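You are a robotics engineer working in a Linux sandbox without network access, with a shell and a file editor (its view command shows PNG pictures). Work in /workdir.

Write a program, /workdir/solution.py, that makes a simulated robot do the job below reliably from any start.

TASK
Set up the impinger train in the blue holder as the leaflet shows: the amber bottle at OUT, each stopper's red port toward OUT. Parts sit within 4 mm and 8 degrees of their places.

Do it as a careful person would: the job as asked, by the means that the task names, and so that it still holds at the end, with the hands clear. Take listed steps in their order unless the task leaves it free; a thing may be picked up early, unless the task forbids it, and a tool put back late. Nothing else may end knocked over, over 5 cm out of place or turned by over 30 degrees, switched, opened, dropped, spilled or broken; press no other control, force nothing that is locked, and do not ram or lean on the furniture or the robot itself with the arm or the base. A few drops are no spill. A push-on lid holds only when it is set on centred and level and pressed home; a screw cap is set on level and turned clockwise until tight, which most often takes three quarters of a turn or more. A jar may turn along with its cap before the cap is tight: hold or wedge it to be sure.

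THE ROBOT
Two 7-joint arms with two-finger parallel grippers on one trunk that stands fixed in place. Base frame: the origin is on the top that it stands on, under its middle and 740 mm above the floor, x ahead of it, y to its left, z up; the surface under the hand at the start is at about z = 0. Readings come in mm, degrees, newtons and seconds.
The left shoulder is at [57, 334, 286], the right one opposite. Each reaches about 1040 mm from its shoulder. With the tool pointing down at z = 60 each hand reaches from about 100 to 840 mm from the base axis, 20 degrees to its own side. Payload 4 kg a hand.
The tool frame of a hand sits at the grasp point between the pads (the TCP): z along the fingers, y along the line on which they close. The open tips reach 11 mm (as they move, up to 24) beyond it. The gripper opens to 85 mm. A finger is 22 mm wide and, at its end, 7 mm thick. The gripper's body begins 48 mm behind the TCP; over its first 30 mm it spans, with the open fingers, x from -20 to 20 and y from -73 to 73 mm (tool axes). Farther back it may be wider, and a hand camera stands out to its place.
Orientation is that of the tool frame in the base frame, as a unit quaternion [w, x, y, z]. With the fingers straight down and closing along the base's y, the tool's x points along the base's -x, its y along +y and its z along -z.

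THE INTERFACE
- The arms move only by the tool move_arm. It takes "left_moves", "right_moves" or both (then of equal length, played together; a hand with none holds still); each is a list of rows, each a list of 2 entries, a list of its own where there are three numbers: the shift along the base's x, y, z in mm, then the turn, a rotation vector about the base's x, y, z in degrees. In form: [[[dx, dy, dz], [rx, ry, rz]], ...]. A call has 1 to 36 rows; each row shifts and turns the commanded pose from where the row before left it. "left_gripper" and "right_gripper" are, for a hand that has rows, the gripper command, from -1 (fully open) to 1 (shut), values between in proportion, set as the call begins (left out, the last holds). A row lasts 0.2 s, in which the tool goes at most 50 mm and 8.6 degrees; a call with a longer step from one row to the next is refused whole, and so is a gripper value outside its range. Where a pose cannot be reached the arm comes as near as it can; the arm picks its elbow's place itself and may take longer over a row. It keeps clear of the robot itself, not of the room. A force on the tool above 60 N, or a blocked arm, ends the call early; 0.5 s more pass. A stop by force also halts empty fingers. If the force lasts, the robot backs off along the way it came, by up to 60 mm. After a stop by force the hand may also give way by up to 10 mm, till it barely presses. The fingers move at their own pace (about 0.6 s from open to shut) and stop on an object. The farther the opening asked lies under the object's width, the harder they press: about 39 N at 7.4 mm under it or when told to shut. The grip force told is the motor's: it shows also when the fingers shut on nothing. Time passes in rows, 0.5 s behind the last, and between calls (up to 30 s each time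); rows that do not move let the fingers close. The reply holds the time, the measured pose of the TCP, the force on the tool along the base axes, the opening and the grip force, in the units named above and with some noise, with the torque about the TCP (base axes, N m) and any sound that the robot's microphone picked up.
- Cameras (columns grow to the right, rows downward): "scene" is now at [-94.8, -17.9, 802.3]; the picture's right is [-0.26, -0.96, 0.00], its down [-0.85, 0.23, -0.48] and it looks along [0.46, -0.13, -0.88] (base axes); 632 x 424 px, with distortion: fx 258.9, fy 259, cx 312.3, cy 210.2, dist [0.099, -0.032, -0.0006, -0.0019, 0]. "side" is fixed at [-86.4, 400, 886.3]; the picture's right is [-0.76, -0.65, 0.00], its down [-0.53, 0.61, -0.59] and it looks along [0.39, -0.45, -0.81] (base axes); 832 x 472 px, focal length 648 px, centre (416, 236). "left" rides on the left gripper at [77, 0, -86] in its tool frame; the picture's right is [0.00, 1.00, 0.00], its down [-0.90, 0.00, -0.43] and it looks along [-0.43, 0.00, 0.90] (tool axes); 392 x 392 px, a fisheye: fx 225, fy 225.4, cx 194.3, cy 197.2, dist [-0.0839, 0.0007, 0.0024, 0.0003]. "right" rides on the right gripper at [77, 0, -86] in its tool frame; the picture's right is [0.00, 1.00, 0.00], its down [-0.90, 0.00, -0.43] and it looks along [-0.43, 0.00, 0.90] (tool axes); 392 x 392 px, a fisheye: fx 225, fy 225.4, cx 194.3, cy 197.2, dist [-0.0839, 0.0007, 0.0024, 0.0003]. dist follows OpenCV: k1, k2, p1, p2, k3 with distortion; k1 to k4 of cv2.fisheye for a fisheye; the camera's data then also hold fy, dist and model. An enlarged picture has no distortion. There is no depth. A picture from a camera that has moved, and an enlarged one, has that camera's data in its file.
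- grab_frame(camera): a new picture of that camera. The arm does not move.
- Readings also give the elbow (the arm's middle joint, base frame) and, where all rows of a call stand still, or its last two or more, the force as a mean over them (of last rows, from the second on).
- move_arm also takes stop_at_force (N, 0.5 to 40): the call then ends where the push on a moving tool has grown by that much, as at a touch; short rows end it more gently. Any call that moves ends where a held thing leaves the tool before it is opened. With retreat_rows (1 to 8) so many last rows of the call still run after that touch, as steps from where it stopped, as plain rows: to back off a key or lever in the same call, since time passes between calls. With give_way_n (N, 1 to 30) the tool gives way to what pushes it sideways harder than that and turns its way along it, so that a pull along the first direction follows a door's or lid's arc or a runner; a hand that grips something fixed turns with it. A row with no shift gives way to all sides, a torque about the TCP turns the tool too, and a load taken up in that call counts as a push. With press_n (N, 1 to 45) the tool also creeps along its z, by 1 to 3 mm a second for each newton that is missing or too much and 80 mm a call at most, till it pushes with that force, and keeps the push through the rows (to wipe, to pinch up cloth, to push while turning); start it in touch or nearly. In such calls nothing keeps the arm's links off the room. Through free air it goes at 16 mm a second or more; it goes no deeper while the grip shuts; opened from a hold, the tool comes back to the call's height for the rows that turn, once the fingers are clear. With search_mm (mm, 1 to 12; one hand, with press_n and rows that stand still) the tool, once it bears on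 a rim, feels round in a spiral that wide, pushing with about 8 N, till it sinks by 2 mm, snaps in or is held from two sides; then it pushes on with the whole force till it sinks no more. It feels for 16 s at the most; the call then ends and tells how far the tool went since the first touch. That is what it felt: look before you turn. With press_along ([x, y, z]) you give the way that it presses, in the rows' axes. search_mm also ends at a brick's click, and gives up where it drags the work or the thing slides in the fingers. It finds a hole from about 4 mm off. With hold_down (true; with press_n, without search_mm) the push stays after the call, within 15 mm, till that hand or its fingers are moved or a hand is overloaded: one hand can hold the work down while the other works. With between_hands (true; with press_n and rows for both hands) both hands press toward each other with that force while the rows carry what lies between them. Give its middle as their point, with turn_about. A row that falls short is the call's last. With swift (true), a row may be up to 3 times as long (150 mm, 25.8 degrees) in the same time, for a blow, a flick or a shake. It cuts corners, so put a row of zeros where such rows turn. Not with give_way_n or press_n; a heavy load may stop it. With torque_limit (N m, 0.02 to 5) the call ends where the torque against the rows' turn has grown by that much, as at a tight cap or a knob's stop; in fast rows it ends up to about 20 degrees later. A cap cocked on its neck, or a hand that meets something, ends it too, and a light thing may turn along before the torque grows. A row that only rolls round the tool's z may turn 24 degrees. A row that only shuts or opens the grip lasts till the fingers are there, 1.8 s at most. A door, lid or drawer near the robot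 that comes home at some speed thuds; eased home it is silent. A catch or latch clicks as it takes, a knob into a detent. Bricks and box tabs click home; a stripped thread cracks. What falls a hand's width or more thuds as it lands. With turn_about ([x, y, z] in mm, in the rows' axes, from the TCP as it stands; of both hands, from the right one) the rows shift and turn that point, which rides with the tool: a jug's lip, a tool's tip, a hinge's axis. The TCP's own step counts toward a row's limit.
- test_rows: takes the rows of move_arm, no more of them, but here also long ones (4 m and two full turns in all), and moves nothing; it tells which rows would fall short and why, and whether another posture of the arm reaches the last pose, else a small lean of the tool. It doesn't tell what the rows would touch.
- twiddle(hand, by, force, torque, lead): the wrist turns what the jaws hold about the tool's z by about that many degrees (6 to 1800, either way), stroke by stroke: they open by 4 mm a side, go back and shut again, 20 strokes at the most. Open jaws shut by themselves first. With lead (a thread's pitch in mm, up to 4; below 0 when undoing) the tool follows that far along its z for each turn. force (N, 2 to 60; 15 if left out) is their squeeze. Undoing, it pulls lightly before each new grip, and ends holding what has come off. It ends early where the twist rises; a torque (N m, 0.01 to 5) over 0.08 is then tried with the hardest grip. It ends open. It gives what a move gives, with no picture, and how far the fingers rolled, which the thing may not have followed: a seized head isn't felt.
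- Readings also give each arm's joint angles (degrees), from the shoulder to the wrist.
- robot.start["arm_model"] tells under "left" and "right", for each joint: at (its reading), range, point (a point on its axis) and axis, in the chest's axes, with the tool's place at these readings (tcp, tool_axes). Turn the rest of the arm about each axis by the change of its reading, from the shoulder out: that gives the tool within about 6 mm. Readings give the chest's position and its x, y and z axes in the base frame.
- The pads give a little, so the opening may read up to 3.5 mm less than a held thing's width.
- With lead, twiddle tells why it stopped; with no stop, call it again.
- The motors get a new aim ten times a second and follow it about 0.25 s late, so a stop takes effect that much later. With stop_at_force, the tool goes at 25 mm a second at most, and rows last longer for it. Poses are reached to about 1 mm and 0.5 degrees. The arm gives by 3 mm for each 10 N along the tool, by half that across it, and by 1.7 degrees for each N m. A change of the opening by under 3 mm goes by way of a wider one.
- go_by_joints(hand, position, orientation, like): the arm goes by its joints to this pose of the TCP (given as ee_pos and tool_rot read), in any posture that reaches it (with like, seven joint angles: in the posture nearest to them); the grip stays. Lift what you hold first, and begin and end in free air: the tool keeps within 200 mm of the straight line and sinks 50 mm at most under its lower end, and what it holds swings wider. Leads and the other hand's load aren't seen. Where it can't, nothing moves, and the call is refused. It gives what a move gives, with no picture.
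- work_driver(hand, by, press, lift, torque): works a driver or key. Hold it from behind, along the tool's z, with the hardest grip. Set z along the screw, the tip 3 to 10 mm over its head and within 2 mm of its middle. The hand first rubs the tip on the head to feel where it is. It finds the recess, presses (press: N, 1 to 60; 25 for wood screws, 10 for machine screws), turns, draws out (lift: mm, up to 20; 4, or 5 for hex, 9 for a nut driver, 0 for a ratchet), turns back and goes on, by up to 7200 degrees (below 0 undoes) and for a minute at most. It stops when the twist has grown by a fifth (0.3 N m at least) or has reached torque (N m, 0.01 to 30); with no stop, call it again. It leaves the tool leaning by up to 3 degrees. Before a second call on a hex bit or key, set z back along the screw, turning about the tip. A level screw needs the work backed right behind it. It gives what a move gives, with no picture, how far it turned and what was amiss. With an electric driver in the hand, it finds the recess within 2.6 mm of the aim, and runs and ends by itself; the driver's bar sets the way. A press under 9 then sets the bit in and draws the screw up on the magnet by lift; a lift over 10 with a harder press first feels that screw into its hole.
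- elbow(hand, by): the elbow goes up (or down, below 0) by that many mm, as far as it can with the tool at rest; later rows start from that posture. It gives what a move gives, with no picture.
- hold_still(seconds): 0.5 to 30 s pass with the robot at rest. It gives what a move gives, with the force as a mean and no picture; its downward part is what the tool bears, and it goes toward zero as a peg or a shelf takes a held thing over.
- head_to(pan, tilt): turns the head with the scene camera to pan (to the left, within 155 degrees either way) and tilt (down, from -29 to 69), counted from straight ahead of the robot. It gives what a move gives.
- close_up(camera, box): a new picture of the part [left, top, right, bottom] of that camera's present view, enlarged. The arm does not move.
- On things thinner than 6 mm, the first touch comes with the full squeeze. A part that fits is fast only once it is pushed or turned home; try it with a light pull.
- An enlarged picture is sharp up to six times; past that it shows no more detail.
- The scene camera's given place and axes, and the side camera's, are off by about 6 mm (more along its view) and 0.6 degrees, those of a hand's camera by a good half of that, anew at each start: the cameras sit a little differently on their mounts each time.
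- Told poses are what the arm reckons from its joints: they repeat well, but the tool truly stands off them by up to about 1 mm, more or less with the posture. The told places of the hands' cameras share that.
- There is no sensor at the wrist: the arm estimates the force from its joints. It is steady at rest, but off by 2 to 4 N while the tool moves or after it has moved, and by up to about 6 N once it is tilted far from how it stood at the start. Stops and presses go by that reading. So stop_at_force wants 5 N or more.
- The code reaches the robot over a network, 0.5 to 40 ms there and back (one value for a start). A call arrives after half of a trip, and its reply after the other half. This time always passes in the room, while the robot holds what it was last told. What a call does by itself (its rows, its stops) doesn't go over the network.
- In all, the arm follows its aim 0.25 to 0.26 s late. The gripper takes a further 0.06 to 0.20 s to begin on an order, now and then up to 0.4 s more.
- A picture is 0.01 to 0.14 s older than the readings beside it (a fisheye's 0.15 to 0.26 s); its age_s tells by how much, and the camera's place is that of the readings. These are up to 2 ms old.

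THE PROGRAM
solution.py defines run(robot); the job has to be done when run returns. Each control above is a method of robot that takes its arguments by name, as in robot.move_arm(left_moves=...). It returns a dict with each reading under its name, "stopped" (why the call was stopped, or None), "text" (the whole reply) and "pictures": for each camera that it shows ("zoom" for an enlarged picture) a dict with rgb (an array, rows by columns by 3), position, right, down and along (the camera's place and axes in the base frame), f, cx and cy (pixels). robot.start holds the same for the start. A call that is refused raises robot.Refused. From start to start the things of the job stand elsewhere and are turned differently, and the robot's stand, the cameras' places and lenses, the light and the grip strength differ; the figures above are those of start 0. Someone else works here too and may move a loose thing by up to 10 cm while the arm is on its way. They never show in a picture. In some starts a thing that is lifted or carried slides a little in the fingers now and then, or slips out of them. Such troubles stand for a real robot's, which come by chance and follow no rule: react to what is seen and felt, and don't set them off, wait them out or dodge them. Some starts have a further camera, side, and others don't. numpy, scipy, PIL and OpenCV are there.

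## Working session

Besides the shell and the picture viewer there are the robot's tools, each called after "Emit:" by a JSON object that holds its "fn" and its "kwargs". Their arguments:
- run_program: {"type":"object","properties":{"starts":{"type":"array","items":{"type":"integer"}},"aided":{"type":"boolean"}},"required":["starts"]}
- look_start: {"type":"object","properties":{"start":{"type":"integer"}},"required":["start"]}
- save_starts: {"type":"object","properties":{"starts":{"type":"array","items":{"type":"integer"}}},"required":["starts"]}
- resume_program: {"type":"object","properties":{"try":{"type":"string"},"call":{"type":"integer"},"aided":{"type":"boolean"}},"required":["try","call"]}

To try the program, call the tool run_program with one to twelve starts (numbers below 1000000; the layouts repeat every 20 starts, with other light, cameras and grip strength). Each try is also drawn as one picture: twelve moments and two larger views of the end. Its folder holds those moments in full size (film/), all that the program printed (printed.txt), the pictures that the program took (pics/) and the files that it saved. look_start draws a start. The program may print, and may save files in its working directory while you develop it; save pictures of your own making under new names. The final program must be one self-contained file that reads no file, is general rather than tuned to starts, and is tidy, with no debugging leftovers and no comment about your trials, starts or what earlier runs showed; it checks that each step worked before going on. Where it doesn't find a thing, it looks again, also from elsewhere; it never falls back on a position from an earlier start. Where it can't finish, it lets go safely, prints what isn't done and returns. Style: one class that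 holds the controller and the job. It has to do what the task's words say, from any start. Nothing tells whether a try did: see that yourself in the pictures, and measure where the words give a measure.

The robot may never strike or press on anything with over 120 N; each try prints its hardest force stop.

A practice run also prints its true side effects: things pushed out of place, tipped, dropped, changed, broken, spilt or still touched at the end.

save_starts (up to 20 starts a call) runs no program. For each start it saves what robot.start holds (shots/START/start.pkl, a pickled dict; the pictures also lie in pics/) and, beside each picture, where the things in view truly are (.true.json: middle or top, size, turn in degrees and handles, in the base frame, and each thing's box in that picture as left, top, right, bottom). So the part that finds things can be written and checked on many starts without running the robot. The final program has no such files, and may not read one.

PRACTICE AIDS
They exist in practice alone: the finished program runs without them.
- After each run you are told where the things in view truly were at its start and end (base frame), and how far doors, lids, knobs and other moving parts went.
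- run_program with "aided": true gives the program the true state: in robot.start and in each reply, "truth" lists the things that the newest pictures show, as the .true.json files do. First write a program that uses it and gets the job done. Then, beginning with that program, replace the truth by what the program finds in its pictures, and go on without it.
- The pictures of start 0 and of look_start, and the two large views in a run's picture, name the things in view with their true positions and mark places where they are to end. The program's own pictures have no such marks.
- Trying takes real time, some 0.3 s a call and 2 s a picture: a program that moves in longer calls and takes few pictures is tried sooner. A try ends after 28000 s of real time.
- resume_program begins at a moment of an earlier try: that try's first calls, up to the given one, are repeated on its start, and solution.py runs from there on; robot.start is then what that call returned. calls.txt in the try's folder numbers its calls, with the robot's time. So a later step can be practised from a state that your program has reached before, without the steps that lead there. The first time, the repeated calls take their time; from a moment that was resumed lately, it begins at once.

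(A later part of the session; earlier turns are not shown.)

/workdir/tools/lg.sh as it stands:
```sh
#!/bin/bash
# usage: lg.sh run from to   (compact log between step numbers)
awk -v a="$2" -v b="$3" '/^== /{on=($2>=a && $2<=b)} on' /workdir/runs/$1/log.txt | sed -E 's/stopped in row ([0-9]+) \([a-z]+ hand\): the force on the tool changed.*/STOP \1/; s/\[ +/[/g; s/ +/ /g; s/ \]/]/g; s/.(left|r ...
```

```bash
cd /workdir && python3 tools/slides.py $(cd runs; ls -d 008_*) | cut -c1-130; tools/lg.sh 008_start5 13 13 | cut -c1-170 | head -48
```

```text
008_start0 11 carries
008_start19 16 carries
008_start2 16 carries
    clear impinger bottle LOST call 83 at [241.  302.  127.3] stopped in row 6 (right hand): the held thing left the tool; the com
    impinger stopper call 192 rows 22 slide [-2.71  0.81 -0.58] tilt 0->3 grip 33.9
008_start20 12 carries
    clear impinger bottle call 65 rows 6 slide [-0.55 -0.63 21.3 ] tilt 0->1 grip 32.1
008_start3 16 carries
    impinger stopper call 182 rows 19 slide [-2.54 -0.16 -0.4 ] tilt 0->2 grip 42.9
    glass bend call 267 rows 14 slide [-1.6  -2.17 -1.01] tilt 1->9 grip 30.5
    glass bend call 286 rows 28 slide [1.14 0.42 0.1 ] tilt 1->10 grip 31.8
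008_start5 14 carries
    dip tube call 258 rows 36 slide [-1.99  0.06 -0.39] tilt 0->0 grip 31.1
008_start6 15 carries
008_start7 12 carries
== 13 fill glass bend try 1 real 1561 cpu 118
337 t808 r 19 [-18.1 -469.9 210.1] -> [299.5 -620 419.7] F [-0.4 -0.4 0.9] w 19.6 0.1 
338 t814 l 31 [-121.4 -914.1 -169] {g-0.41} -> [177.8 -294.6 250.6] F [0.9 -0.1 0.4] w 60.8 0.0 
 note #339 glass(157,-350):66 glass_L(245,-286):61
 take glass bend [157.2 -349.5 0] left cost 115 lean 10/10 w 12
340 t818 l 21 [-11.6 -56.6 -163.9] {g0.39} -> [177.4 -297.8 244.8] F [-0.8 0.9 -0.1] w 25.6 0.0 left hand out of reach, approached as far as the arm can: row 3 (row 3: th
341 t819 l 5 [0 0 95.2] -> [177.1 -298.2 337.8] F [-0.1 0.5 -0.5] w 25.6 0.0 left hand out of reach, approached as far as the arm can: row 4 (row 4: joint 4, 6 at its end
342 t824 l go_b 0 -> [124.8 -84.7 400] F [0.4 -1 0.3] w 25.6 0.0 
343 t826 l 17 [41.6 -266.6 -313.3] {g0.39} -> [152.2 -285.5 220.4] F [-0.4 1.1 0.3] w 25.6 0.0 left hand out of reach, approached as far as the arm can: row 8 (row 8: the
 !! the arm fell short
344 t828 l 3 [0 0 0] {g0.21} -> [152.5 -285.5 219.3] F [-0.5 0.9 0.3] w 33.5 0.0 
345 t829 l 6 [0 0 49.9] -> [152.3 -285.6 269.4] F [-0.6 -0.1 0] w 33.5 0.1 
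== 13 fill glass bend try 2 real 1601 cpu 120
346 t831 l 16 [26.7 -8 -19.2] {g-0.41} -> [155.5 -285.3 268.1] F [0.6 1.1 0.2] w 60.8 0.2 left hand out of reach, approached as far as the arm can: row 3 (row 3: the arm 
347 t832 l 5 [0 0 71.9] -> [155.3 -286 339.9] F [-0.6 -0.7 0] w 60.8 0.1 
348 t837 l go_b 0 -> [138.3 -82.8 399.9] F [-1.1 -1.3 0] w 60.8 0.0 
349 t840 l 9 [40.7 -210.8 -149.3] {g-0.41} -> [178.9 -293.3 250.7] F [0.3 -0.3 0.4] w 60.8 0.0 
 note #350 glass(158,-350):69 glass_L(246,-286):61 clear_L(260,-347):33
 take glass bend [157.9 -350.1 0] left cost 141 lean 10/10 w 12
351 t860 l 21 [-11.9 -58.4 -164] {g0.39} -> [178.2 -297.7 243.3] F [-0.6 0.6 0.6] w 25.6 0.1 left hand out of reach, approached as far as the arm can: row 3 (row 3: the a
352 t862 l 6 [0 0 96.7] -> [178.4 -298.2 334.7] F [-0.1 1.2 -0.9] w 25.6 0.1 left hand out of reach, approached as far as the arm can: row 5 (row 5: joint 4, 6 at its end
353 t867 l go_b 0 -> [124.9 -85.3 400.3] F [0.4 -1.9 -0.8] w 25.6 0.2 
354 t869 l 17 [42.1 -266.6 -313.6] {g0.39} -> [153.2 -285.8 219.8] F [1 -0.8 0.6] w 25.6 0.0 left hand out of reach, approached as far as the arm can: row 8 (row 8: the a
 !! the arm fell short
355 t871 l 3 [0 0 0] {g0.21} -> [153 -285.3 219.9] F [-0.1 -0.4 0.5] w 33.5 0.2 
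356 t872 l 6 [0 0 50.2] -> [153.1 -285 269.4] F [0.7 0.5 -0.7] w 33.5 0.0 
== 13 fill glass bend try 3 real 1672 cpu 140
357 t879 l 31 [146.9 905.5 150.2] -> [299.9 620.6 420.7] F [1.3 -0.2 -0.1] w 33.5 0.1 
358 t883 r 14 [-59.8 357.5 -180.3] {g-0.41} -> [240.5 -263 239.6] F [-0.6 0.8 0] w 59.6 0.1 
 note #359 inlet(238,-152):76 clear_L(330,-218):71 clear_L(331,-273):68 glass_L(247,-288):65 clear_L(264,-148):36 clear_L(265,-343):33
 take glass bend [247.3 -288 3.4] None cost inf None
 !! the fingers cannot get at the glass bend
360 t911 r 3 [0 0 0] {g-0.59} -> [240.4 -263.1 239.5] F [-0.3 0.3 -0.1] w 67.7 0.0 
361 t912 r 5 [0 0 30.5] -> [240.1 -263 269.9] F [0 0.5 -1.4] w 67.7 0.1 
== 13 fill glass bend try 4 real 1738 cpu 167
362 t915 r 8 [-101 -83.7 -19.4] {g-0.41} -> [139.2 -346.1 251] F [-0.3 -0.2 -1] w 59.6 0.1 
 note #363 glass_L(246,-289):65 glass(157,-351):64 clear_L(-12,-379):41 clear_L(264,-350):33 clear_L(-11,-530):32
 take glass bend [157.4 -351.1 0] left cost 155 lean 24/24 w 12
364 t948 r 12 [160.8 -273.7 169.3] -> [299.8 -620.1 419.6] F [0.1 0.6 -0.5] w 59.6 0.0 
365 t955 l 36 [-138.2 -950.2 -315.3] {g0.39} -> [161.2 -330 105.5] F [-0.6 1.7 0.5] w 25.6 0.0 
366 t956 l 3 [0 0 -22.4] {g0.39} -> [160.9 -329.8 82.3] F [-0.3 1.1 1] w 25.6 0.0 
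 fit #367 grip glass bend s 0.65 d [0.3 1.3 0] r [0 0 0.9] c [157.8 -349.7 20] err [-0.2 1.3 0] yaw 168.6/-11.0 tilt 0.0/0
368 t958 l 12 [-2.7 -14.5 -36.4] {saf9} -> [160.5 -335.4 65.3] F [0.3 1.4 1.9] w 25.6 0.0 left hand out of reach, approached as far as the arm can: row 7 (row 7: the arm 
 fit #369 grip glass bend s 0.62 d [-0.2 0 0] r [0 0 0.1] c [157.5 -349.8 20] err [-0.5 1.2 0] yaw 168.7/-11.0 tilt 0.0/0
370 t960 l 7 [-1.9 -9 -19] {saf9} -> [160.6 -335.4 65.6] F [0.4 1.5 1.5] w 25.6 0.1 left hand out of reach, approached as far as the arm can: row 2 (row 2: the arm would 
371 t961 l 4 [0 0 0] {g0.93} -> [160.6 -335.4 65.5] F [0.4 1.4 1.5] w 3.6 0.1 
 !! the fingers did not get the glass bend
372 t963 l 3 [0 0 0] {g0.73} -> [160.6 -335.4 65.5] F [0.1 1.5 1.6] w 11.6 0.1 
```

```bash
cd /workdir && ls && wc -l src/* && cat src/a_geometry.py src/b_vision.py
```

```text
pics
runs
shots
solution.py
src
src_v1
start0
tmp
tools
  175 src/a_geometry.py
  231 src/b_vision.py
  106 src/c_find.py
  157 src/d_arm.py
   79 src/d_station.py
  705 src/e_job.py
 1453 total
"""Builds the impinger train in the blue holder.

Lengths are in mm, angles in degrees; a pose is a 4 x 4 matrix. Every part is found by fitting
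its outline to the hand cameras' pictures, and is put in by feel.
"""
from functools import lru_cache
from types import SimpleNamespace

import cv2
import numpy as np
from scipy import ndimage
from scipy.spatial.transform import Rotation

X, Y, Z = np.eye(3)
HANDS = {"left": 1, "right": -1}


# ---------------------------------------------------------------- poses

def shift(x=0.0, y=0.0, z=0.0):
    pose = np.eye(4)
    pose[:3, 3] = x, y, z
    return pose


def turn(vector):
    pose = np.eye(4)
    pose[:3, :3] = cv2.Rodrigues(np.radians(np.asarray(vector, float)))[0]
    return pose


def turn_of(pose):
    return Rotation.from_matrix(pose[:3, :3]).as_rotvec(degrees=True)


def placed(pose, point):
    """The pose's orientation at another point."""
    moved = pose.copy()
    moved[:3, 3] = point
    return moved


def rigid(axes, point):
    """The pose at a point whose axes come nearest to these columns."""
    left, _, right = np.linalg.svd(axes)
    pose = shift(*point)
    pose[:3, :3] = left @ right
    return pose


def inverse(pose):
    return np.linalg.inv(pose)


def between(start, end, share):
    point = (1 - share) * start[:3, 3] + share * end[:3, 3]
    return rigid((turn(share * turn_of(end @ inverse(start))) @ start)[:3, :3], point)


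def apart(a, b):
    """How far two poses differ, a degree counting as 2 mm."""
    return max(length((a - b)[:3, 3]), 2 * length(turn_of(a @ inverse(b))))


def apply(pose, points):
    return np.asarray(points, float) @ pose[:3, :3].T + pose[:3, 3]


def length(vectors):
    return np.linalg.norm(vectors, axis=-1)


def unit(vectors):
    return vectors / (length(vectors)[..., None] + 1e-12)


def bearing(vector):
    return np.degrees(np.arctan2(vector[..., 1], vector[..., 0]))


def angle_between(a, b):
    return np.degrees(np.arccos(np.clip(unit(a) @ unit(b), -1, 1)))


def wrap(angle):
    return (angle + 180) % 360 - 180


def grid(*axes):
    return np.stack(np.meshgrid(*axes, indexing="ij"), -1)


# ---------------------------------------------------------------- shapes

def solid(start, end, radius, end_radius=None, rims=(True, True), corners=0):
    """A cone, cylinder or prism; rims says which of its ends show as an edge."""
    start, end = np.array(start, float), np.array(end, float)
    axis = unit(end - start)
    u = X if abs(axis[2]) > 0.999 else Y
    return SimpleNamespace(start=start, axes=np.array([u, np.cross(axis, u), axis]), long=length(end - start),
                           radii=(radius, radius if end_radius is None else end_radius), rims=rims, corners=corners)


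def lathe(profile, x=0.0):
    """The solids of an upright turned profile of (height, radius)."""
    return [solid((x, 0, z0), (x, 0, z1), r0, r1, rims=(i == 0 or profile[i - 1][0] == z0, True))
            for i, ((z0, r0), (z1, r1)) in enumerate(zip(profile, profile[1:])) if z1 > z0]


def ring(centre, radius):
    angles = np.linspace(0, 2 * np.pi, 49)
    return np.asarray(centre) + radius * (np.outer(np.cos(angles), X) + np.outer(np.sin(angles), Y))


def shape(solids=(), lines=(), details=(), clear=False):
    """What a camera can see of a thing: solids, and further edges as chains of points.

    The details are edges that show only from close by, but also through all solids except the first.
    """
    lines = [np.array(line, float) for line in lines]
    for s in solids:
        angles = np.linspace(0, 2 * np.pi, (s.corners or 48) + 1)
        spokes = np.outer(np.cos(angles), s.axes[0]) + np.outer(np.sin(angles), s.axes[1])
        s.ends = [s.start + along * s.axes[2] + r * spokes for along, r in zip((0, s.long), s.radii)]
        lines += [end for end, shown in zip(s.ends, s.rims) if shown]
        lines += [np.array(pair) for pair in zip(*s.ends)][:s.corners]
    return SimpleNamespace(solids=solids, lines=lines, details=details, opaque=() if clear else solids, samples={})


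def bend_shape():
    solids, arc = [solid((-12, 0, 34), (12, 0, 34), 6.1)], np.radians([0, 22.5, 45, 67.5, 90])
    for side in (-1, 1):
        spine = [(side * 22.5, 0, 1.5)] + [(side * (11.5 + 11 * np.cos(a)), 0, 23 + 11 * np.sin(a)) for a in arc]
        solids += lathe(STEM[:2], side * 22.5)
        solids += [solid(a, b, 3.5, rims=(False, False)) for a, b in zip(spine, spine[1:])]
    return shape(solids, details=[ring((side * 22.5, 0, 14), 3.5) for side in (-1, 1)])


def rests(form, tipped, period=360, spins=(0,)):
    """The poses in which a part rests on the table when it is tipped by this turn."""
    poses = [turn(yaw * Z) @ turn(tipped) @ turn(spin * Z) for yaw in range(0, period, 15) for spin in spins]
    corners = np.vstack([end for s in form.solids for end in s.ends])
    return [shift(z=-apply(pose, corners)[:, 2].min()) @ pose for pose in poses]


def kind(name, colour, form, width, tips, period, lying):
    """A kind of part. Its first solid has the colour; the fingers hold it over this width with their tips
    at this height. It looks the same after a turn by period, and lying lists how it may lie."""
    mark = form.solids[0].start + form.solids[0].long / 2 * form.solids[0].axes[2]
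    return SimpleNamespace(name=name, colour=colour, form=form, mark=mark, width=width, tips=tips, period=period,
                           rests=[rests(form, 0 * Z, period)] + [rests(form, *way) for way in lying])


PITCH, PORT, HOLDER_TOP, FLOOR = 62, 8.5, 43, 6
STEM = [(0, 2.5), (1.5, 3.5), (14, 3.5)]
BOTTLE, BAND, MOUTH = lathe([(0, 18), (100, 18)]), ring((0, 0, 86), 18), ring((0, 0, 100), 15.5)
CORK = lathe([(24, 7), (40, 7)], PORT) + lathe([(0, 13.5), (1.5, 15), (12, 15), (12, 19), (23.4, 19)])
TUBE_HEAD = shape(lathe([(100, 7), (116, 7)]), [ring((0, 0, 116), 5.1)])
TUBE_SHAPE = shape(TUBE_HEAD.solids + lathe([(0, 1.2), (4, 3), (100, 3)]), [ring((0, 0, 116), 5.1)])
STOPPER_SHAPE = shape(CORK, [ring((PORT, 0, 40), 5.1), ring((-PORT, 0, 24), 3.4)])
FITTED_SHAPE = shape(CORK + lathe([(24, 7), (40, 7)], -PORT), [ring((x, 0, 40), 5.1) for x in (-PORT, PORT)])
FILTER_SHAPE = shape(lathe([(20, 11.4), (34.1, 11.4), (37.1, 3), (46, 3)]) + lathe(STEM + [(20, 11.4)]))
BARB_SHAPE = shape([solid((0, 0, 14), (0, 0, 29), 8.08, corners=6)] + lathe(STEM)
                   + lathe([(29, 3.4), (41, 3.4), (45.5, 2.4)]))

CLEAR = kind("clear bottle", None, shape(BOTTLE, [BAND], [MOUTH], clear=True), 36, 64, 15, [(90 * Y, 360)])
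AMBER = kind("amber bottle", "amber", shape(BOTTLE, [], [BAND, MOUTH]), 36, 64, 15, [(90 * Y, 360)])
STOPPER = kind("stopper", "red", STOPPER_SHAPE, 38, 12, 360, [(tip * Y, 360, range(0, 360, 45)) for tip in (90, 69)])
FITTED = kind("stopper with its dip tube", "red", FITTED_SHAPE, 38, 13, 360, [])
TUBE = kind("dip tube", "green", TUBE_SHAPE, 14, 102, 15, [(87.6 * Y, 360)])
BEND = kind("glass bend", "yellow", bend_shape(), 12, 23, 180, [(85.5 * X, 360)])
FILTER = kind("inlet filter", "black", FILTER_SHAPE, 22.5, 17, 15, [(90 * Y, 360)])
BARB = kind("hose barb", "yellow", BARB_SHAPE, 14, 15.5, 60, [(90 * Y, 360, (30,))])
KINDS = (CLEAR, AMBER, STOPPER, TUBE, BEND, FILTER, BARB)
TUBE.rests[0] = [shift(z=6)]


# ---------------------------------------------------------------- pictures

# Each colour's hue, how far the hue may stray, and its least saturation.
HUES = {"red": (357, 14, 0.33), "yellow": (44, 13, 0.5), "amber": (19, 19, 0.42), "green": (140, 35, 0.3),
        "blue": (217, 16, 0.36)}


def picture(rgb, pose, focal, centre):
    return SimpleNamespace(rgb=rgb, pose=pose, eye=pose[:3, 3], focal=focal, centre=np.array(centre, float), maps={})


def camera_pose(data):
    return rigid(np.stack([data["right"], data["down"], data["along"]], 1), data["position"])


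def shrunk(pic, factor):
    if factor >= 1:
        return pic
    rgb = cv2.resize(pic.rgb, None, fx=factor, fy=factor, interpolation=cv2.INTER_AREA)
    return picture(rgb, pic.pose, pic.focal * factor, (pic.centre + 0.5) * factor - 0.5)


def project(pic, points):
    seen = (points - pic.eye) @ pic.pose[:3, :3]
    return pic.focal * seen[..., :2] / np.maximum(seen[..., 2:], 1e-3) + pic.centre


def on_level(pic, pixel, height):
    """The point at this height that a pixel shows."""
    ray = pic.pose[:3, :3] @ np.append((pixel - pic.centre) / pic.focal, 1)
    return pic.eye + ray * (height - pic.eye[2]) / ray[2]


def scale_at(pic, point):
    """Pixels to the mm."""
    return pic.focal / max((point - pic.eye) @ pic.pose[:3, 2], 1)


def within(pic, pixels, border=2):
    return ((pixels >= border) & (pixels <= np.array(pic.rgb.shape[1::-1]) - 1 - border)).all(-1)


def sample(image, pixels):
    pixels = pixels.astype(np.float32)
    return cv2.remap(image, pixels[..., 0], pixels[..., 1], cv2.INTER_LINEAR, borderMode=cv2.BORDER_REPLICATE)


def tones(pic):
    if "tones" not in pic.maps:
        pic.maps["tones"] = np.sqrt(cv2.GaussianBlur(pic.rgb.astype(np.float32), (0, 0), 0.8) + 4)
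    return pic.maps["tones"]


def edge_field(pic, blur):
    """How surely an edge runs through each pixel, with its direction as a doubled angle."""
    if blur not in pic.maps:
        gx, gy = cv2.Sobel(tones(pic), -1, 1, 0) / 8, cv2.Sobel(tones(pic), -1, 0, 1) / 8
        power = (gx * gx + gy * gy).sum(2)
        field = np.dstack([(gx * gx - gy * gy).sum(2), (2 * gx * gy).sum(2)]) / (power + 0.12 ** 2)[..., None]
        pic.maps[blur] = cv2.GaussianBlur(field, (0, 0), blur)
    return pic.maps[blur]


def doubled(normals):
    return np.stack([normals[:, 0] ** 2 - normals[:, 1] ** 2, 2 * normals[:, 0] * normals[:, 1]], 1)


def tint(pic, colour):
    """The pixels that have one of the parts' colours."""
    if colour not in pic.maps:
        hue, saturation, value = cv2.split(cv2.cvtColor(pic.rgb.astype(np.float32) / 255, cv2.COLOR_RGB2HSV))
        if colour == "black":
            scale = scale_at(pic, on_level(pic, np.array(value.shape[::-1]) / 2, 25))
            ground = cv2.medianBlur(pic.rgb.max(2), 2 * round(np.clip(40 * scale, 10, 120)) + 1) / 255
            mask = (value < 0.66 * ground) & (saturation < 0.35)
        else:
            middle, spread, least = HUES[colour]
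            mask = (abs(wrap(hue - middle)) < spread) & (saturation > least) & (value > 0.06)
        pic.maps[colour] = mask
    return pic.maps[colour]


# ---------------------------------------------------------------- fitting outlines

def hidden(solids, points, eye):
    """Which points have a solid between them and the eye."""
    ahead = points[:, None] + unit(eye - points)[:, None] * np.geomspace(0.7, 110, 22)[:, None]
    covered = np.zeros(len(points), bool)
    for s in solids:
        local = (ahead - s.start) @ s.axes.T
        share = local[..., 2] / s.long
        radius = (s.radii[0] + share * (s.radii[1] - s.radii[0])) * (0.87 if s.corners else 1) - 0.15
        covered |= ((abs(share - 0.5) < 0.498) & (local[..., 0] ** 2 + local[..., 1] ** 2 < radius ** 2)).any(1)
    return covered


def spread_along(lines, step):
    points, tangents = [np.zeros((0, 3))], [np.zeros((0, 3))]
    for line in lines:
        run = np.append(0, np.cumsum(length(np.diff(line, axis=0))))
        count = max(1, round(run[-1] / step))
        at = (np.arange(count) + 0.5) * run[-1] / count
        piece = np.searchsorted(run, at) - 1
        tangents.append(unit(line[piece + 1] - line[piece]))
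        points.append(line[piece] + tangents[-1] * (at - run[piece])[:, None])
    return np.vstack(points), np.vstack(tangents)


def flanks(solids, eye):
    """The lines along which round solids turn away from the eye."""
    for s in solids:
        x, y, z = s.axes @ (eye - s.start)
        radius = s.radii[0] + z / s.long * (s.radii[1] - s.radii[0])
        if not s.corners and abs(radius) < np.hypot(x, y):
            for side in (-1, 1):
                angle = np.arctan2(y, x) + side * np.arccos(radius / np.hypot(x, y))
                spoke = np.cos(angle) * s.axes[0] + np.sin(angle) * s.axes[1]
                yield np.array([s.start + s.radii[0] * spoke, s.start + s.long * s.axes[2] + s.radii[1] * spoke])


def outline(pic, form, pose, step, screen=None):
    """The edges that a thing at this pose shows, a step apart: points, pixels, pixel normals and weights."""
    eye = apply(inverse(pose), pic.eye)
    if step not in form.samples:
        form.samples[step] = spread_along(form.lines, step), spread_along(form.details if step < 1.5 else [], step)
    lines, details = form.samples[step]
    points, tangents = map(np.vstack, zip(details, lines, spread_along(flanks(form.solids, eye), step)))
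    shown = ~hidden(form.opaque, points, eye)
    shown[:len(details[0])] = ~hidden(form.opaque[:1], details[0], eye)
    points, tangents = apply(pose, points[shown]), tangents[shown] @ pose[:3, :3].T
    pixels = project(pic, points)
    shown = within(pic, pixels)
    if screen is not None:
        shown &= ~screen(points, pic.eye)
    points, tangents, pixels = points[shown], tangents[shown], pixels[shown]
    run = unit(project(pic, points + 0.1 * tangents) - pixels)
    weights = length(np.cross(tangents, unit(points - pic.eye)))
    return points, pixels, np.stack([run[:, 1], -run[:, 0]], 1), weights


def nearest_edges(pic, pixels, normals, reach):
    """How far along each normal the picture's edge lies, and how strong it is."""
    offsets = np.arange(-reach - 1, reach + 1.01, 0.25)
    across = pixels[:, None] + offsets[:, None] * normals[:, None]
    sideways = normals[:, None, ::-1] * [1, -1]
    profile = sum(sample(tones(pic), across + k * sideways) for k in (-1, 0, 1)) / 3
    slope = 4 * length(ndimage.gaussian_filter1d(profile, 2, axis=1, order=1, mode="nearest"))
    before, here, after = slope[:, :-2], slope[:, 1:-1], slope[:, 2:]
    merit = np.sqrt(here) * ((here >= before) & (here > after)) * np.exp(-(offsets[1:-1] / reach) ** 2)
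    best = np.arange(len(pixels)), merit.argmax(1)
    finer = 0.5 * (before - after)[best] / np.minimum((before - 2 * here + after)[best], -1e-9)
    return offsets[1:-1][best[1]] + 0.25 * np.clip(finer, -1, 1), here[best] * (merit[best] > 0)


def align(views, pose, frame, freedom, reaches=(5, 3, 2, 1.5), step=1.0, screen=None):
    """Moves a thing until its outline lies on the edges in the views, given as (picture, shape).

    freedom holds how far it may likely be off: three shifts and three turns about the frame's axes.
    """
    prior = 1 / np.maximum(freedom, 1e-4) ** 2
    change = np.zeros(6)
    moved = pose
    for reach in reaches:
        rows, gaps, trust = [np.zeros((0, 6))], [[]], [[]]
        for pic, form in views:
            points, pixels, normals, weights = outline(pic, form, moved, step, screen)
            if len(points):
                gap, strength = nearest_edges(pic, pixels, normals, reach)
                pull = np.stack([((project(pic, points + 0.01 * axis) - pixels) * normals).sum(1) * 100
                                 for axis in frame[:3, :3].T], 1)
                arms = apply(inverse(frame), points) - change[:3]
                rows.append(np.hstack([pull, np.radians(np.cross(arms, pull))]))
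                gaps.append(gap)
                trust.append(weights * strength ** 2 / (strength ** 2 + 0.15 ** 2))
        rows, gaps, trust = np.vstack(rows), np.concatenate(gaps), np.concatenate(trust)
        delta = np.zeros(6)
        for width in (reach, reach / 2, reach / 3, reach / 3):
            weights = trust / (1 + ((gaps - rows @ delta) / width) ** 2) ** 2
            delta = np.linalg.solve(rows.T @ (weights[:, None] * rows) + np.diag(prior),
                                    rows.T @ (weights * gaps) - prior * change)
        change += delta
        moved = frame @ placed(turn(change[3:]), change[:3]) @ inverse(frame) @ pose
    return rigid(moved[:3, :3], moved[:3, 3])


def agreement(pic, form, pose, step=1.0, screen=None):
    """The share of a thing's outline that the picture bears out, 0 to 1."""
    _, pixels, normals, weights = outline(pic, form, pose, step, screen)
    if len(pixels) < 8:
        return 0.0
    gap, strength = nearest_edges(pic, pixels, normals, 2)
    field = unit(sample(edge_field(pic, 0.6), (pixels + gap[:, None] * normals)[None])[0])
    along = np.clip((field * doubled(normals)).sum(1), 0, 1) ** 2
    merit = along * np.exp(-0.5 * gap ** 2) * strength ** 2 / (strength ** 2 + 0.08 ** 2)
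    return float(weights @ merit / weights.sum())


def best_shift(views, pose, shifts, step, screen=None, blur=1.0):
    """The pose, moved by that one of the shifts which lays its outline best on the edges, with its merit."""
    merit, total = np.zeros(len(shifts)), 1e-6
    for pic, form in views:
        points, _, normals, weights = outline(pic, form, pose, step, screen)
        if len(points) >= 8:
            field = sample(edge_field(pic, blur), project(pic, points + shifts[:, None]))
            merit += field.reshape(len(shifts), -1) @ (doubled(normals) * weights[:, None]).ravel()
            total += weights.sum()
    return merit.max() / total, shift(*shifts[merit.argmax()]) @ pose


def shifts_within(reach, step):
    """A grid of shifts within a reach along x, y and z."""
    counts = np.ceil(np.divide(reach, step)).astype(int)
    return grid(*[np.arange(-n, n + 1) for n in counts]).reshape(-1, 3) * np.asarray(step, float)


def locate(pic, form, guesses, frame, reach, freedom, screen):
    """Finds a thing in a close picture near one of the guessed poses; gives its pose and a score.

    The frame rides on the thing, which may be off by a reach along its axes.
    """
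    coarse = shrunk(pic, 2.2 / scale_at(pic, (guesses[0] @ frame)[:3, 3]))
    shifts = shifts_within(reach, 0.6)
    tries = [best_shift([(coarse, form)], pose, shifts @ (pose @ frame)[:3, :3].T, 1.2, screen) for pose in guesses]
    fits = []
    for _, pose in sorted(tries, key=lambda attempt: -attempt[0])[:5]:
        pose = align([(coarse, form)], pose, pose @ frame, freedom, (3, 2), 1.0, screen)
        pose = align([(pic, form)], pose, pose @ frame, np.multiply(freedom, 0.6), (4, 3, 2), 0.7, screen)
        fits.append((pose, agreement(coarse, form, pose, 1.0, screen)))
    return max(fits, key=lambda fit: fit[1])
```

```bash
cd /workdir && cat src/c_find.py src/d_arm.py
```

```text
# ---------------------------------------------------------------- finding loose parts

def colour_match(pic, what, pose):
    """How well the part's coloured piece fills a patch of its colour, up to 1."""
    if what.colour is None:
        mask = ~(tint(pic, "amber") | tint(pic, "red"))
    else:
        mask = tint(pic, what.colour)
    body, piece = np.zeros((2, *mask.shape), np.uint8)
    for s in what.form.solids:
        hull = cv2.convexHull(project(pic, apply(pose, np.vstack(s.ends))).round().astype(np.int32))
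        cv2.fillConvexPoly(body, hull, 1)
        if s is what.form.solids[0]:
            piece[:] = body
    if not piece.any():
        return 0.0
    if what.colour is None:
        return 1 - 5 * (~mask[piece > 0]).mean()
    away = cv2.distanceTransform(1 - body, cv2.DIST_L2, 3) / scale_at(pic, pose[:3, 3])
    around = (away > 2) & (away < 7)
    return mask[piece > 0].mean() - 1.5 * mask[around].sum() / max(around.sum(), 1)


def seen_as(what, pose):
    """A tube that stands in its rack shows only its head."""
    return TUBE_HEAD if what is TUBE and pose[2, 2] > 0.9 else what.form


def in_full(pic, what, pose):
    corners = np.vstack([end[::6] for s in seen_as(what, pose).solids for end in s.ends])
    return within(pic, project(pic, apply(pose, corners)), -3).all()


def resting_fit(pic, what, pose, step, screen, reaches=(3, 2, 1.5)):
    """Fits a part that rests on the table."""
    standing = pose[2, 2] > 0.99
    centre = apply(pose, what.mark)
    freedom = [5, 5, 0, 0, 0, 0 if standing and what.period == 15 else 10]
    pose = align([(pic, seen_as(what, pose))], pose, shift(*centre), freedom, reaches, step, screen)
    if what is STOPPER and not standing:
        pose = align([(pic, what.form)], pose, pose, [0, 0, 0, 0, 0, 20], reaches, step, screen)
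    return pose


def match(pic, what, pixel, reach, ways, screen):
    """The resting pose in which a part explains the picture best near a pixel, and its score."""
    best = SimpleNamespace(kind=what, pose=None, score=0.0)
    for poses in ways:
        tries = []
        for pose in poses:
            mark = apply(pose, what.mark)
            point = on_level(pic, pixel, mark[2])
            shifts = shifts_within((reach, reach, 0), 1.3) / scale_at(pic, point)
            tries.append(best_shift([(pic, seen_as(what, pose))], shift(*(point - mark)) @ pose, shifts, 2.5))
        for merit, pose in sorted(tries, key=lambda t: -t[0])[:2]:
            if merit > 0.2:
                pose = resting_fit(pic, what, pose, 1.5, screen)
                score = agreement(pic, seen_as(what, pose), pose, 1.5, screen)
                score *= np.clip(colour_match(pic, what, pose) / 0.55, 0, 1)
                if score > best.score:
                    best.pose, best.score = pose, score
        if best.score > 0.68:
            break
    return best


def seeds(pic, what):
    """Pixels at which a part of this kind may be, each with how far off it may be."""
    if what.colour is None:
        busy = cv2.blur(length(edge_field(pic, 1.0)), (41, 41))
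        pixels = grid(*[np.arange(14, size, 28) for size in busy.shape[::-1]]).reshape(-1, 2)
        return [(pixel, 15) for pixel in pixels if busy[pixel[1], pixel[0]] > 0.06]
    mask = tint(pic, what.colour).astype(np.uint8)
    mask = cv2.morphologyEx(mask, cv2.MORPH_CLOSE, np.ones((3, 3)))
    mask = cv2.morphologyEx(mask, cv2.MORPH_OPEN, np.ones((3, 3)))
    _, _, stats, centres = cv2.connectedComponentsWithStats(mask)
    piece = what.form.solids[0]
    found = []
    for area, centre in zip(stats[1:, cv2.CC_STAT_AREA], centres[1:]):
        scale = scale_at(pic, on_level(pic, centre, what.mark[2]))
        if 0.6 * piece.radii[0] ** 2 < area / scale ** 2 < 8 * piece.radii[0] * (piece.radii[0] + piece.long):
            found.append((centre, round(0.3 * piece.long * scale) + 2))
    return found


def overlap(a, b):
    """Whether two finds claim the same room."""
    (p, r), (q, s) = [(apply(part.pose, part.kind.mark), part.kind.form.solids[0].radii[0]) for part in (a, b)]
    return length((p - q)[:2]) < max(r + s, 16) - 2


def detect(pic, allowed, screen=None, fallen=False):
    """The parts in a picture, at points that allowed accepts; lying clear bottles only with fallen."""
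    finds = []
    for what in KINDS:
        ways = what.rests if what.colour or fallen else what.rests[:1]
        for pixel, reach in seeds(pic, what):
            if within(pic, pixel, 10) and allowed(on_level(pic, pixel, what.mark[2]), pic.eye):
                finds.append(match(pic, what, pixel, reach, ways, screen))
    parts = []
    for find in sorted(finds, key=lambda find: -find.score):
        if find.score > 0.3 and not any(overlap(find, part) for part in parts):
            parts.append(find)
    return [part for part in parts if in_full(pic, part.kind, part.pose)]


# ---------------------------------------------------------------- arm and gripper

UPPER_ARM, FOREARM, HAND = 421, 314, 309
STEEPEST = 56
OUTWARD = turn(180 * X)
CAMERA = shift(77, 0, -86) @ turn(-25.5 * Y) @ turn(90 * Z)


def shoulder(hand):
    return np.array([60.0, 330 * HANDS[hand], 286])


def posture(hand, poses):
    """The joint angles, with the elbow up, for tool poses, and by how many degrees they keep off the limits."""
    x, z = poses[..., :3, 0], poses[..., :3, 2]
    wrist = poses[..., :3, 3] - HAND * z - shoulder(hand)
    span, out = length(wrist), unit(wrist * [1, 1, 0])
    across = np.cross(Z, out)

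    def corner(a, b, opposite):
        return np.arccos(np.clip((a * a + b * b - opposite * opposite) / (2 * a * b), -1, 1))

    def about(axis, a, b):
        return np.arctan2((np.cross(a, b) * axis).sum(-1), (a * b).sum(-1))

    rise = np.arcsin(wrist[..., 2] / span) + corner(UPPER_ARM, span, FOREARM)
    fore = unit(wrist - UPPER_ARM * (np.cos(rise)[..., None] * out + np.sin(rise)[..., None] * Z))
    hinge = unit(np.cross(fore, z))
    upper = [about(Z, X, out), np.pi / 2 - rise, 0 * span, np.pi - corner(UPPER_ARM, FOREARM, span)]
    lower = [about(fore, across, hinge), about(hinge, fore, z), about(-z, np.cross(z, hinge), x)]
    angles = np.degrees(np.stack(upper + lower, -1))
    low, high = np.array([[-150, -60, -1e3, 25, -100, 8, -160], [150, 100, 1e3, 143, 100, 110, 160]])
    slack = np.minimum(angles - low, high - angles).min(-1)
    return angles, np.minimum(slack, (length(wrist[..., :2]) - 130) / 3)


def swing(hand, start, end, roll_now):
    """Poses from start to end that go round the arm's base and keep the wrist's roll within its range."""
    def spelled(pose, roll_near):
        wrist = pose[:3, 3] - HAND * pose[:3, 2] - shoulder(hand)
        local = turn(-bearing(wrist) * Z) @ pose @ OUTWARD
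        lean = unit(np.cross(Z, local[:3, 2])) * angle_between(Z, local[:3, 2])
        roll = roll_near + wrap(bearing((turn(-lean) @ local)[:3, 0]) - roll_near)
        return np.array([bearing(wrist), length(wrist[:2]), pose[2, 3], roll, *lean])

    poses = []
    ends = spelled(start, roll_now), spelled(end, posture(hand, end)[0][6])
    for way, radius, height, roll, *lean in np.linspace(*ends, 25):
        wrist = shift(*shoulder(hand)[:2]) @ turn(way * Z) @ shift(radius) @ turn(lean) @ turn(roll * Z)
        pose = wrist @ OUTWARD @ shift(z=HAND)
        pose[2, 3] = height
        poses.append(pose)
    return np.array(poses)


def rows_along(poses, pace):
    """Rows for move_arm that follow the poses at up to pace mm a row, gently at both ends."""
    turns = [turn_of(b @ inverse(a)) for a, b in zip(poses, poses[1:])]
    costs = np.maximum(length(np.diff([pose[:3, 3] for pose in poses], axis=0)) / pace, length(np.array(turns)) / 8)
    run = np.append(0, np.cumsum(costs + 1e-6))
    count = 1
    while True:
        speeds = np.minimum(1, np.minimum(np.arange(count) + 1, count - np.arange(count)) / 2.5)
        if speeds.sum() >= run[-1]:
            break
        count += 1
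    stops = [poses[0]]
    for at in np.cumsum(speeds) / speeds.sum() * run[-1]:
        i = int(np.clip(np.searchsorted(run, at) - 1, 0, len(turns) - 1))
        stops.append(between(poses[i], poses[i + 1], (at - run[i]) / (run[i + 1] - run[i])))
    return [[(b - a)[:3, 3].tolist(), turn_of(b @ inverse(a)).tolist()] for a, b in zip(stops, stops[1:])]


def fingertip(width):
    """How far the fingers reach beyond the TCP at this opening."""
    return np.sqrt(57.49 ** 2 - (width / 2 - 5.7) ** 2) - 33


def pad_edges(width):
    """The edges of the finger pads that the hand's own camera sees."""
    edges = np.array([[(11, 1.54, -35.5), (11, 1.54, -6)], [(11, 6.53, -35.5), (11, 6.53, -6)],
                      [(11, 2.5, -37.5), (11, 5.5, -37.5)], [(-11, 0, -33), (-11, 0, -6)], [(-5, 0, 0), (5, 0, 0)],
                      [(9.5, 2.5, -1.32), (9.5, 5.5, -1.32)]]) + [0, width / 2, fingertip(width) + 0.1]
    return shape(lines=[*edges, *(edges * [1, -1, 1])])


@lru_cache(None)
def tool_balls(width):
    """The hand as balls: x, y, z and radius in the tool frame."""
    finger = [(x, 3.8, z, 3.9) for x in (-7, 0, 7) for z in (-4, -11, -18, -26, -34)]
    finger += [(0, 7.5, z, 7.5) for z in (-13, -22, -31)] + [(0, 19, -47, 13), (12, 7, -44, 8), (-12, 7, -44, 8)]
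    half = np.vstack([np.array(finger) + [0, width / 2, fingertip(width), 0],
                      [(0, max(42, width / 2 + 12), -68, 21), (0, 22, -72, 20), (52, 22, -168, 31)]])
    body = [(0, 0, -100, 39), (82, 0, -98, 27), (50, 0, -112, 16)] + [(0, 0, -z, 48) for z in (140, 190, 245, 300)]
    return np.vstack([half, half * [1, -1, 1, 1], body])


def part_balls(what, pose):
    """A part as balls."""
    balls = []
    for s in what.form.solids:
        radius = max(s.radii)
        for along in np.linspace(0, s.long, 2 + int(s.long / 12)):
            balls.append((*apply(pose, s.start + along * s.axes[2]), radius))
    return np.array(balls)


def behind_fingers(tool, width, points, eye):
    """Which points the fingers or the palm hide from the eye."""
    points, eye = apply(inverse(tool), points), apply(inverse(tool), eye)
    ahead = points[:, None] + unit(eye - points)[:, None] * np.geomspace(0.5, 500, 110)[:, None]
    x, y, z = abs(ahead[..., 0]), abs(ahead[..., 1]) - width / 2, ahead[..., 2] - fingertip(width)
    pad = (x < 11.3) & (y > -0.3) & (y < 7.8) & (z < 0.3) & (z > -38)
    link = (x < 8) & (y > 7) & (y < 15) & (z < -6) & (z > -44)
    knuckle = (x < 20) & (y > 0) & (y < 32) & (z < -36) & (z > -70)
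    palm = (x < 38) & (y + width / 2 < 60) & (ahead[..., 2] < -62) & (ahead[..., 2] > -150)
    return (pad | link | knuckle | palm).any(1)


def grips(what):
    """How the fingers can hold a kind of part.

    Each grip has its height on the part, its turn, how far the tips reach past it, its width and its cost.
    """
    for lean in (0, 10, -10, 20, -20, 30, -30, 37, -37, 45, -45, 53, -53, 70, -70, 90, -90):
        tipped = turn((180 + lean) * Y)
        above_tips = 5 + np.cos(np.radians(lean)) + 6 * np.sin(np.radians(abs(lean)))
        if what is BEND:
            for way in (0, 180):
                yield 5 + above_tips, turn((way + 90) * Z) @ tipped, 6, 52, 100
                for roll in (0, 12, -12, 24, -24, 36, -36, 72, -72, 85, -85) * (abs(lean) < 60):
                    yield 34, turn(roll * X) @ turn(way * Z) @ tipped, 11, 12, abs(roll) * 0.7
        else:
            sunk = {BARB.name: 5, TUBE.name: 1.5}.get(what.name, 0) * (abs(lean) > 40)
            for way in range(0, 360, 30 if what is BARB else 15):
                width, cost = (16, 25) if what is BARB and way % 60 else (what.width, 0)
                yield what.tips - sunk + above_tips, turn(way * Z) @ tipped, 6, width, cost


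def lean_of(tools):
    return np.degrees(np.arccos(np.clip(-tools[..., 2, 2], -1, 1)))


def grasps(what, pose):
    """The ways to take a resting part: the tool's pose and the held point in its frame, the width and the cost."""
    ways = []
    for height, turned, beyond, width, cost in grips(what):
        tool = pose @ shift(z=height) @ turned @ shift(z=beyond - fingertip(width))
        balls = tool_balls(width)
        lift = 0.8 - (apply(tool, balls[:, :3])[:, 2] - balls[:, 3]).min()
        if lean_of(tool) < STEEPEST and lift < (1 if pose[2, 2] > 0.9 else 8):
            grasp = inverse(pose) @ shift(z=max(lift, 0)) @ tool
            cost += sum(lean + lean ** 2 / 90 for lean in (lean_of(tool), lean_of(grasp)))
            ways.append(SimpleNamespace(grasp=grasp, point=height * Z, width=width, cost=cost))
    return ways
```

```bash
cd /workdir && cat src/d_station.py
```

```text
# ---------------------------------------------------------------- the station

def flat(lines, pose):
    return shape(lines=[apply(pose, [(x, y, 0) for x, y in line]) for line in lines])


def rectangle(x0, x1, y0, y1):
    return [(x0, y0), (x1, y0), (x1, y1), (x0, y1), (x0, y0)]


def fixture(form, middle, half):
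    """A thing that stays where it is, with the box that it fills."""
    return SimpleNamespace(form=form, middle=middle, half=np.array(half, float))


HOLES = [(i - 1.5) * PITCH for i in range(4)]
SHEET = shift(z=5) @ turn(60 * X)
HOLDER_LINES = [rectangle(-125, 125, -30, 30)] + [ring((x, 0, 0), 18.4)[:, :2] for x in HOLES]
LEAFLET_LINES = ([rectangle(-210, 210, 0, 297)] + [[(-202, y), (202, y)] for y in (137, 268)]
                 + [[(x, 8), (x, 268)] for x in (-101, 0, 101)])
HOLDER = fixture(flat(HOLDER_LINES, shift(z=HOLDER_TOP)), shift(z=HOLDER_TOP / 2), (125, 30, HOLDER_TOP / 2))
LEAFLET = fixture(flat(LEAFLET_LINES, SHEET), SHEET @ shift(0, 148, -120), (215, 155, 124))
PLATE = fixture(flat([rectangle(-37, 37, -95, 95)], shift(z=12)), shift(z=6), (38, 96, 7))
RACK = fixture(None, shift(z=53), (82, 17, 53))
ROBOT = [s for hand in HANDS for s in (solid((*shoulder(hand)[:2], 0), (*shoulder(hand)[:2], 220), 48),
                                       solid((*shoulder(hand)[:2], 220), (*shoulder(hand)[:2], 340), 62))]
ROBOT += [solid((0, 0, 0), (0, 0, 115), 62), solid((-20, 0, 115), (-100, 0, 800), 45)]


def spot(pic, form, guess, reach, yaws, step):
    """The pose of a fixture within a reach of a guess, or None."""
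    views = [(shrunk(pic, 1.5 / step / scale_at(pic, guess[:3, 3])), form)]
    shifts = shifts_within((reach, reach, 0), step)
    tries = [best_shift(views, guess @ turn(yaw * Z), shifts, 2.5 * step) for yaw in yaws]
    pose = max(tries, key=lambda attempt: attempt[0])[1]
    for shown in (views, [(pic, form)]):
        pose = align(shown, pose, pose, (5, 5, 0, 0, 0, 3), (3, 2, 2), 3)
    return pose if agreement(*views[0], pose, 3) > 0.42 else None


def holder_in(pic):
    """The holder's pose, x to the right as the camera sees it, or None."""
    _, labels, stats, _ = cv2.connectedComponentsWithStats(tint(pic, "blue").astype(np.uint8))
    for label in 1 + np.argsort(-stats[1:, cv2.CC_STAT_AREA])[:6]:
        pixels = np.argwhere(labels == label)[:, ::-1]
        points = np.array([on_level(pic, pixel, HOLDER_TOP)[:2] for pixel in pixels[::1 + len(pixels) // 2000]])
        middle, sides, way = cv2.minAreaRect(points.astype(np.float32))
        if 215 < max(sides) < 300 and 45 < min(sides) < 110:
            pose = shift(*middle) @ turn((way + 90 * (sides[1] > sides[0])) * Z)
            pose = pose if apply(inverse(pose), pic.eye)[1] < 0 else pose @ turn(180 * Z)
            pose = spot(pic, HOLDER.form, pose, 24, range(-3, 4), 1.5)
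            if pose is not None:
                return pose
    return None


def shows_arrow(pic, holder):
    """Whether the holder's near side bears the IN -> OUT arrow, which reads from left to right."""
    face = apply(holder, grid(np.arange(-60, 60.0), [-30], np.arange(10, 32, 0.5))[:, 0])
    red = sample(pic.rgb[..., 0], project(pic, face)).astype(float)
    return np.median(red.max(1) / (np.median(red, 1) + 4)) > 1.4


def train(holder):
    """The leaflet's steps in order. A slot's part goes depth mm into sockets, which are points on earlier parts."""
    def slot(what, depth, *sockets):
        return SimpleNamespace(kind=what, depth=depth, sockets=sockets, part=None, done=False, tries=0, jams=0)

    base = SimpleNamespace(part=holder)
    port, bore, head = (PORT, 0, 40), (-PORT, 0, 24), (-PORT, 0, 40)
    bottles = [slot(what, HOLDER_TOP - FLOOR, (base, (x, 0, HOLDER_TOP)))
               for what, x in zip((CLEAR, CLEAR, CLEAR, AMBER), HOLES)]
    stoppers = [slot(STOPPER, 12, (bottle, (0, 0, 100))) for bottle in bottles]
    tubes = [slot(TUBE, 100, (stopper, bore)) for stopper in stoppers]
    bends = [slot(BEND, 12, (first, port), (second, head)) for first, second in zip(stoppers, stoppers[1:])]
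    ends = [slot(FILTER, 12, (stoppers[0], head)), slot(BARB, 12, (stoppers[-1], port))]
    return bottles + stoppers + tubes + bends + ends
```

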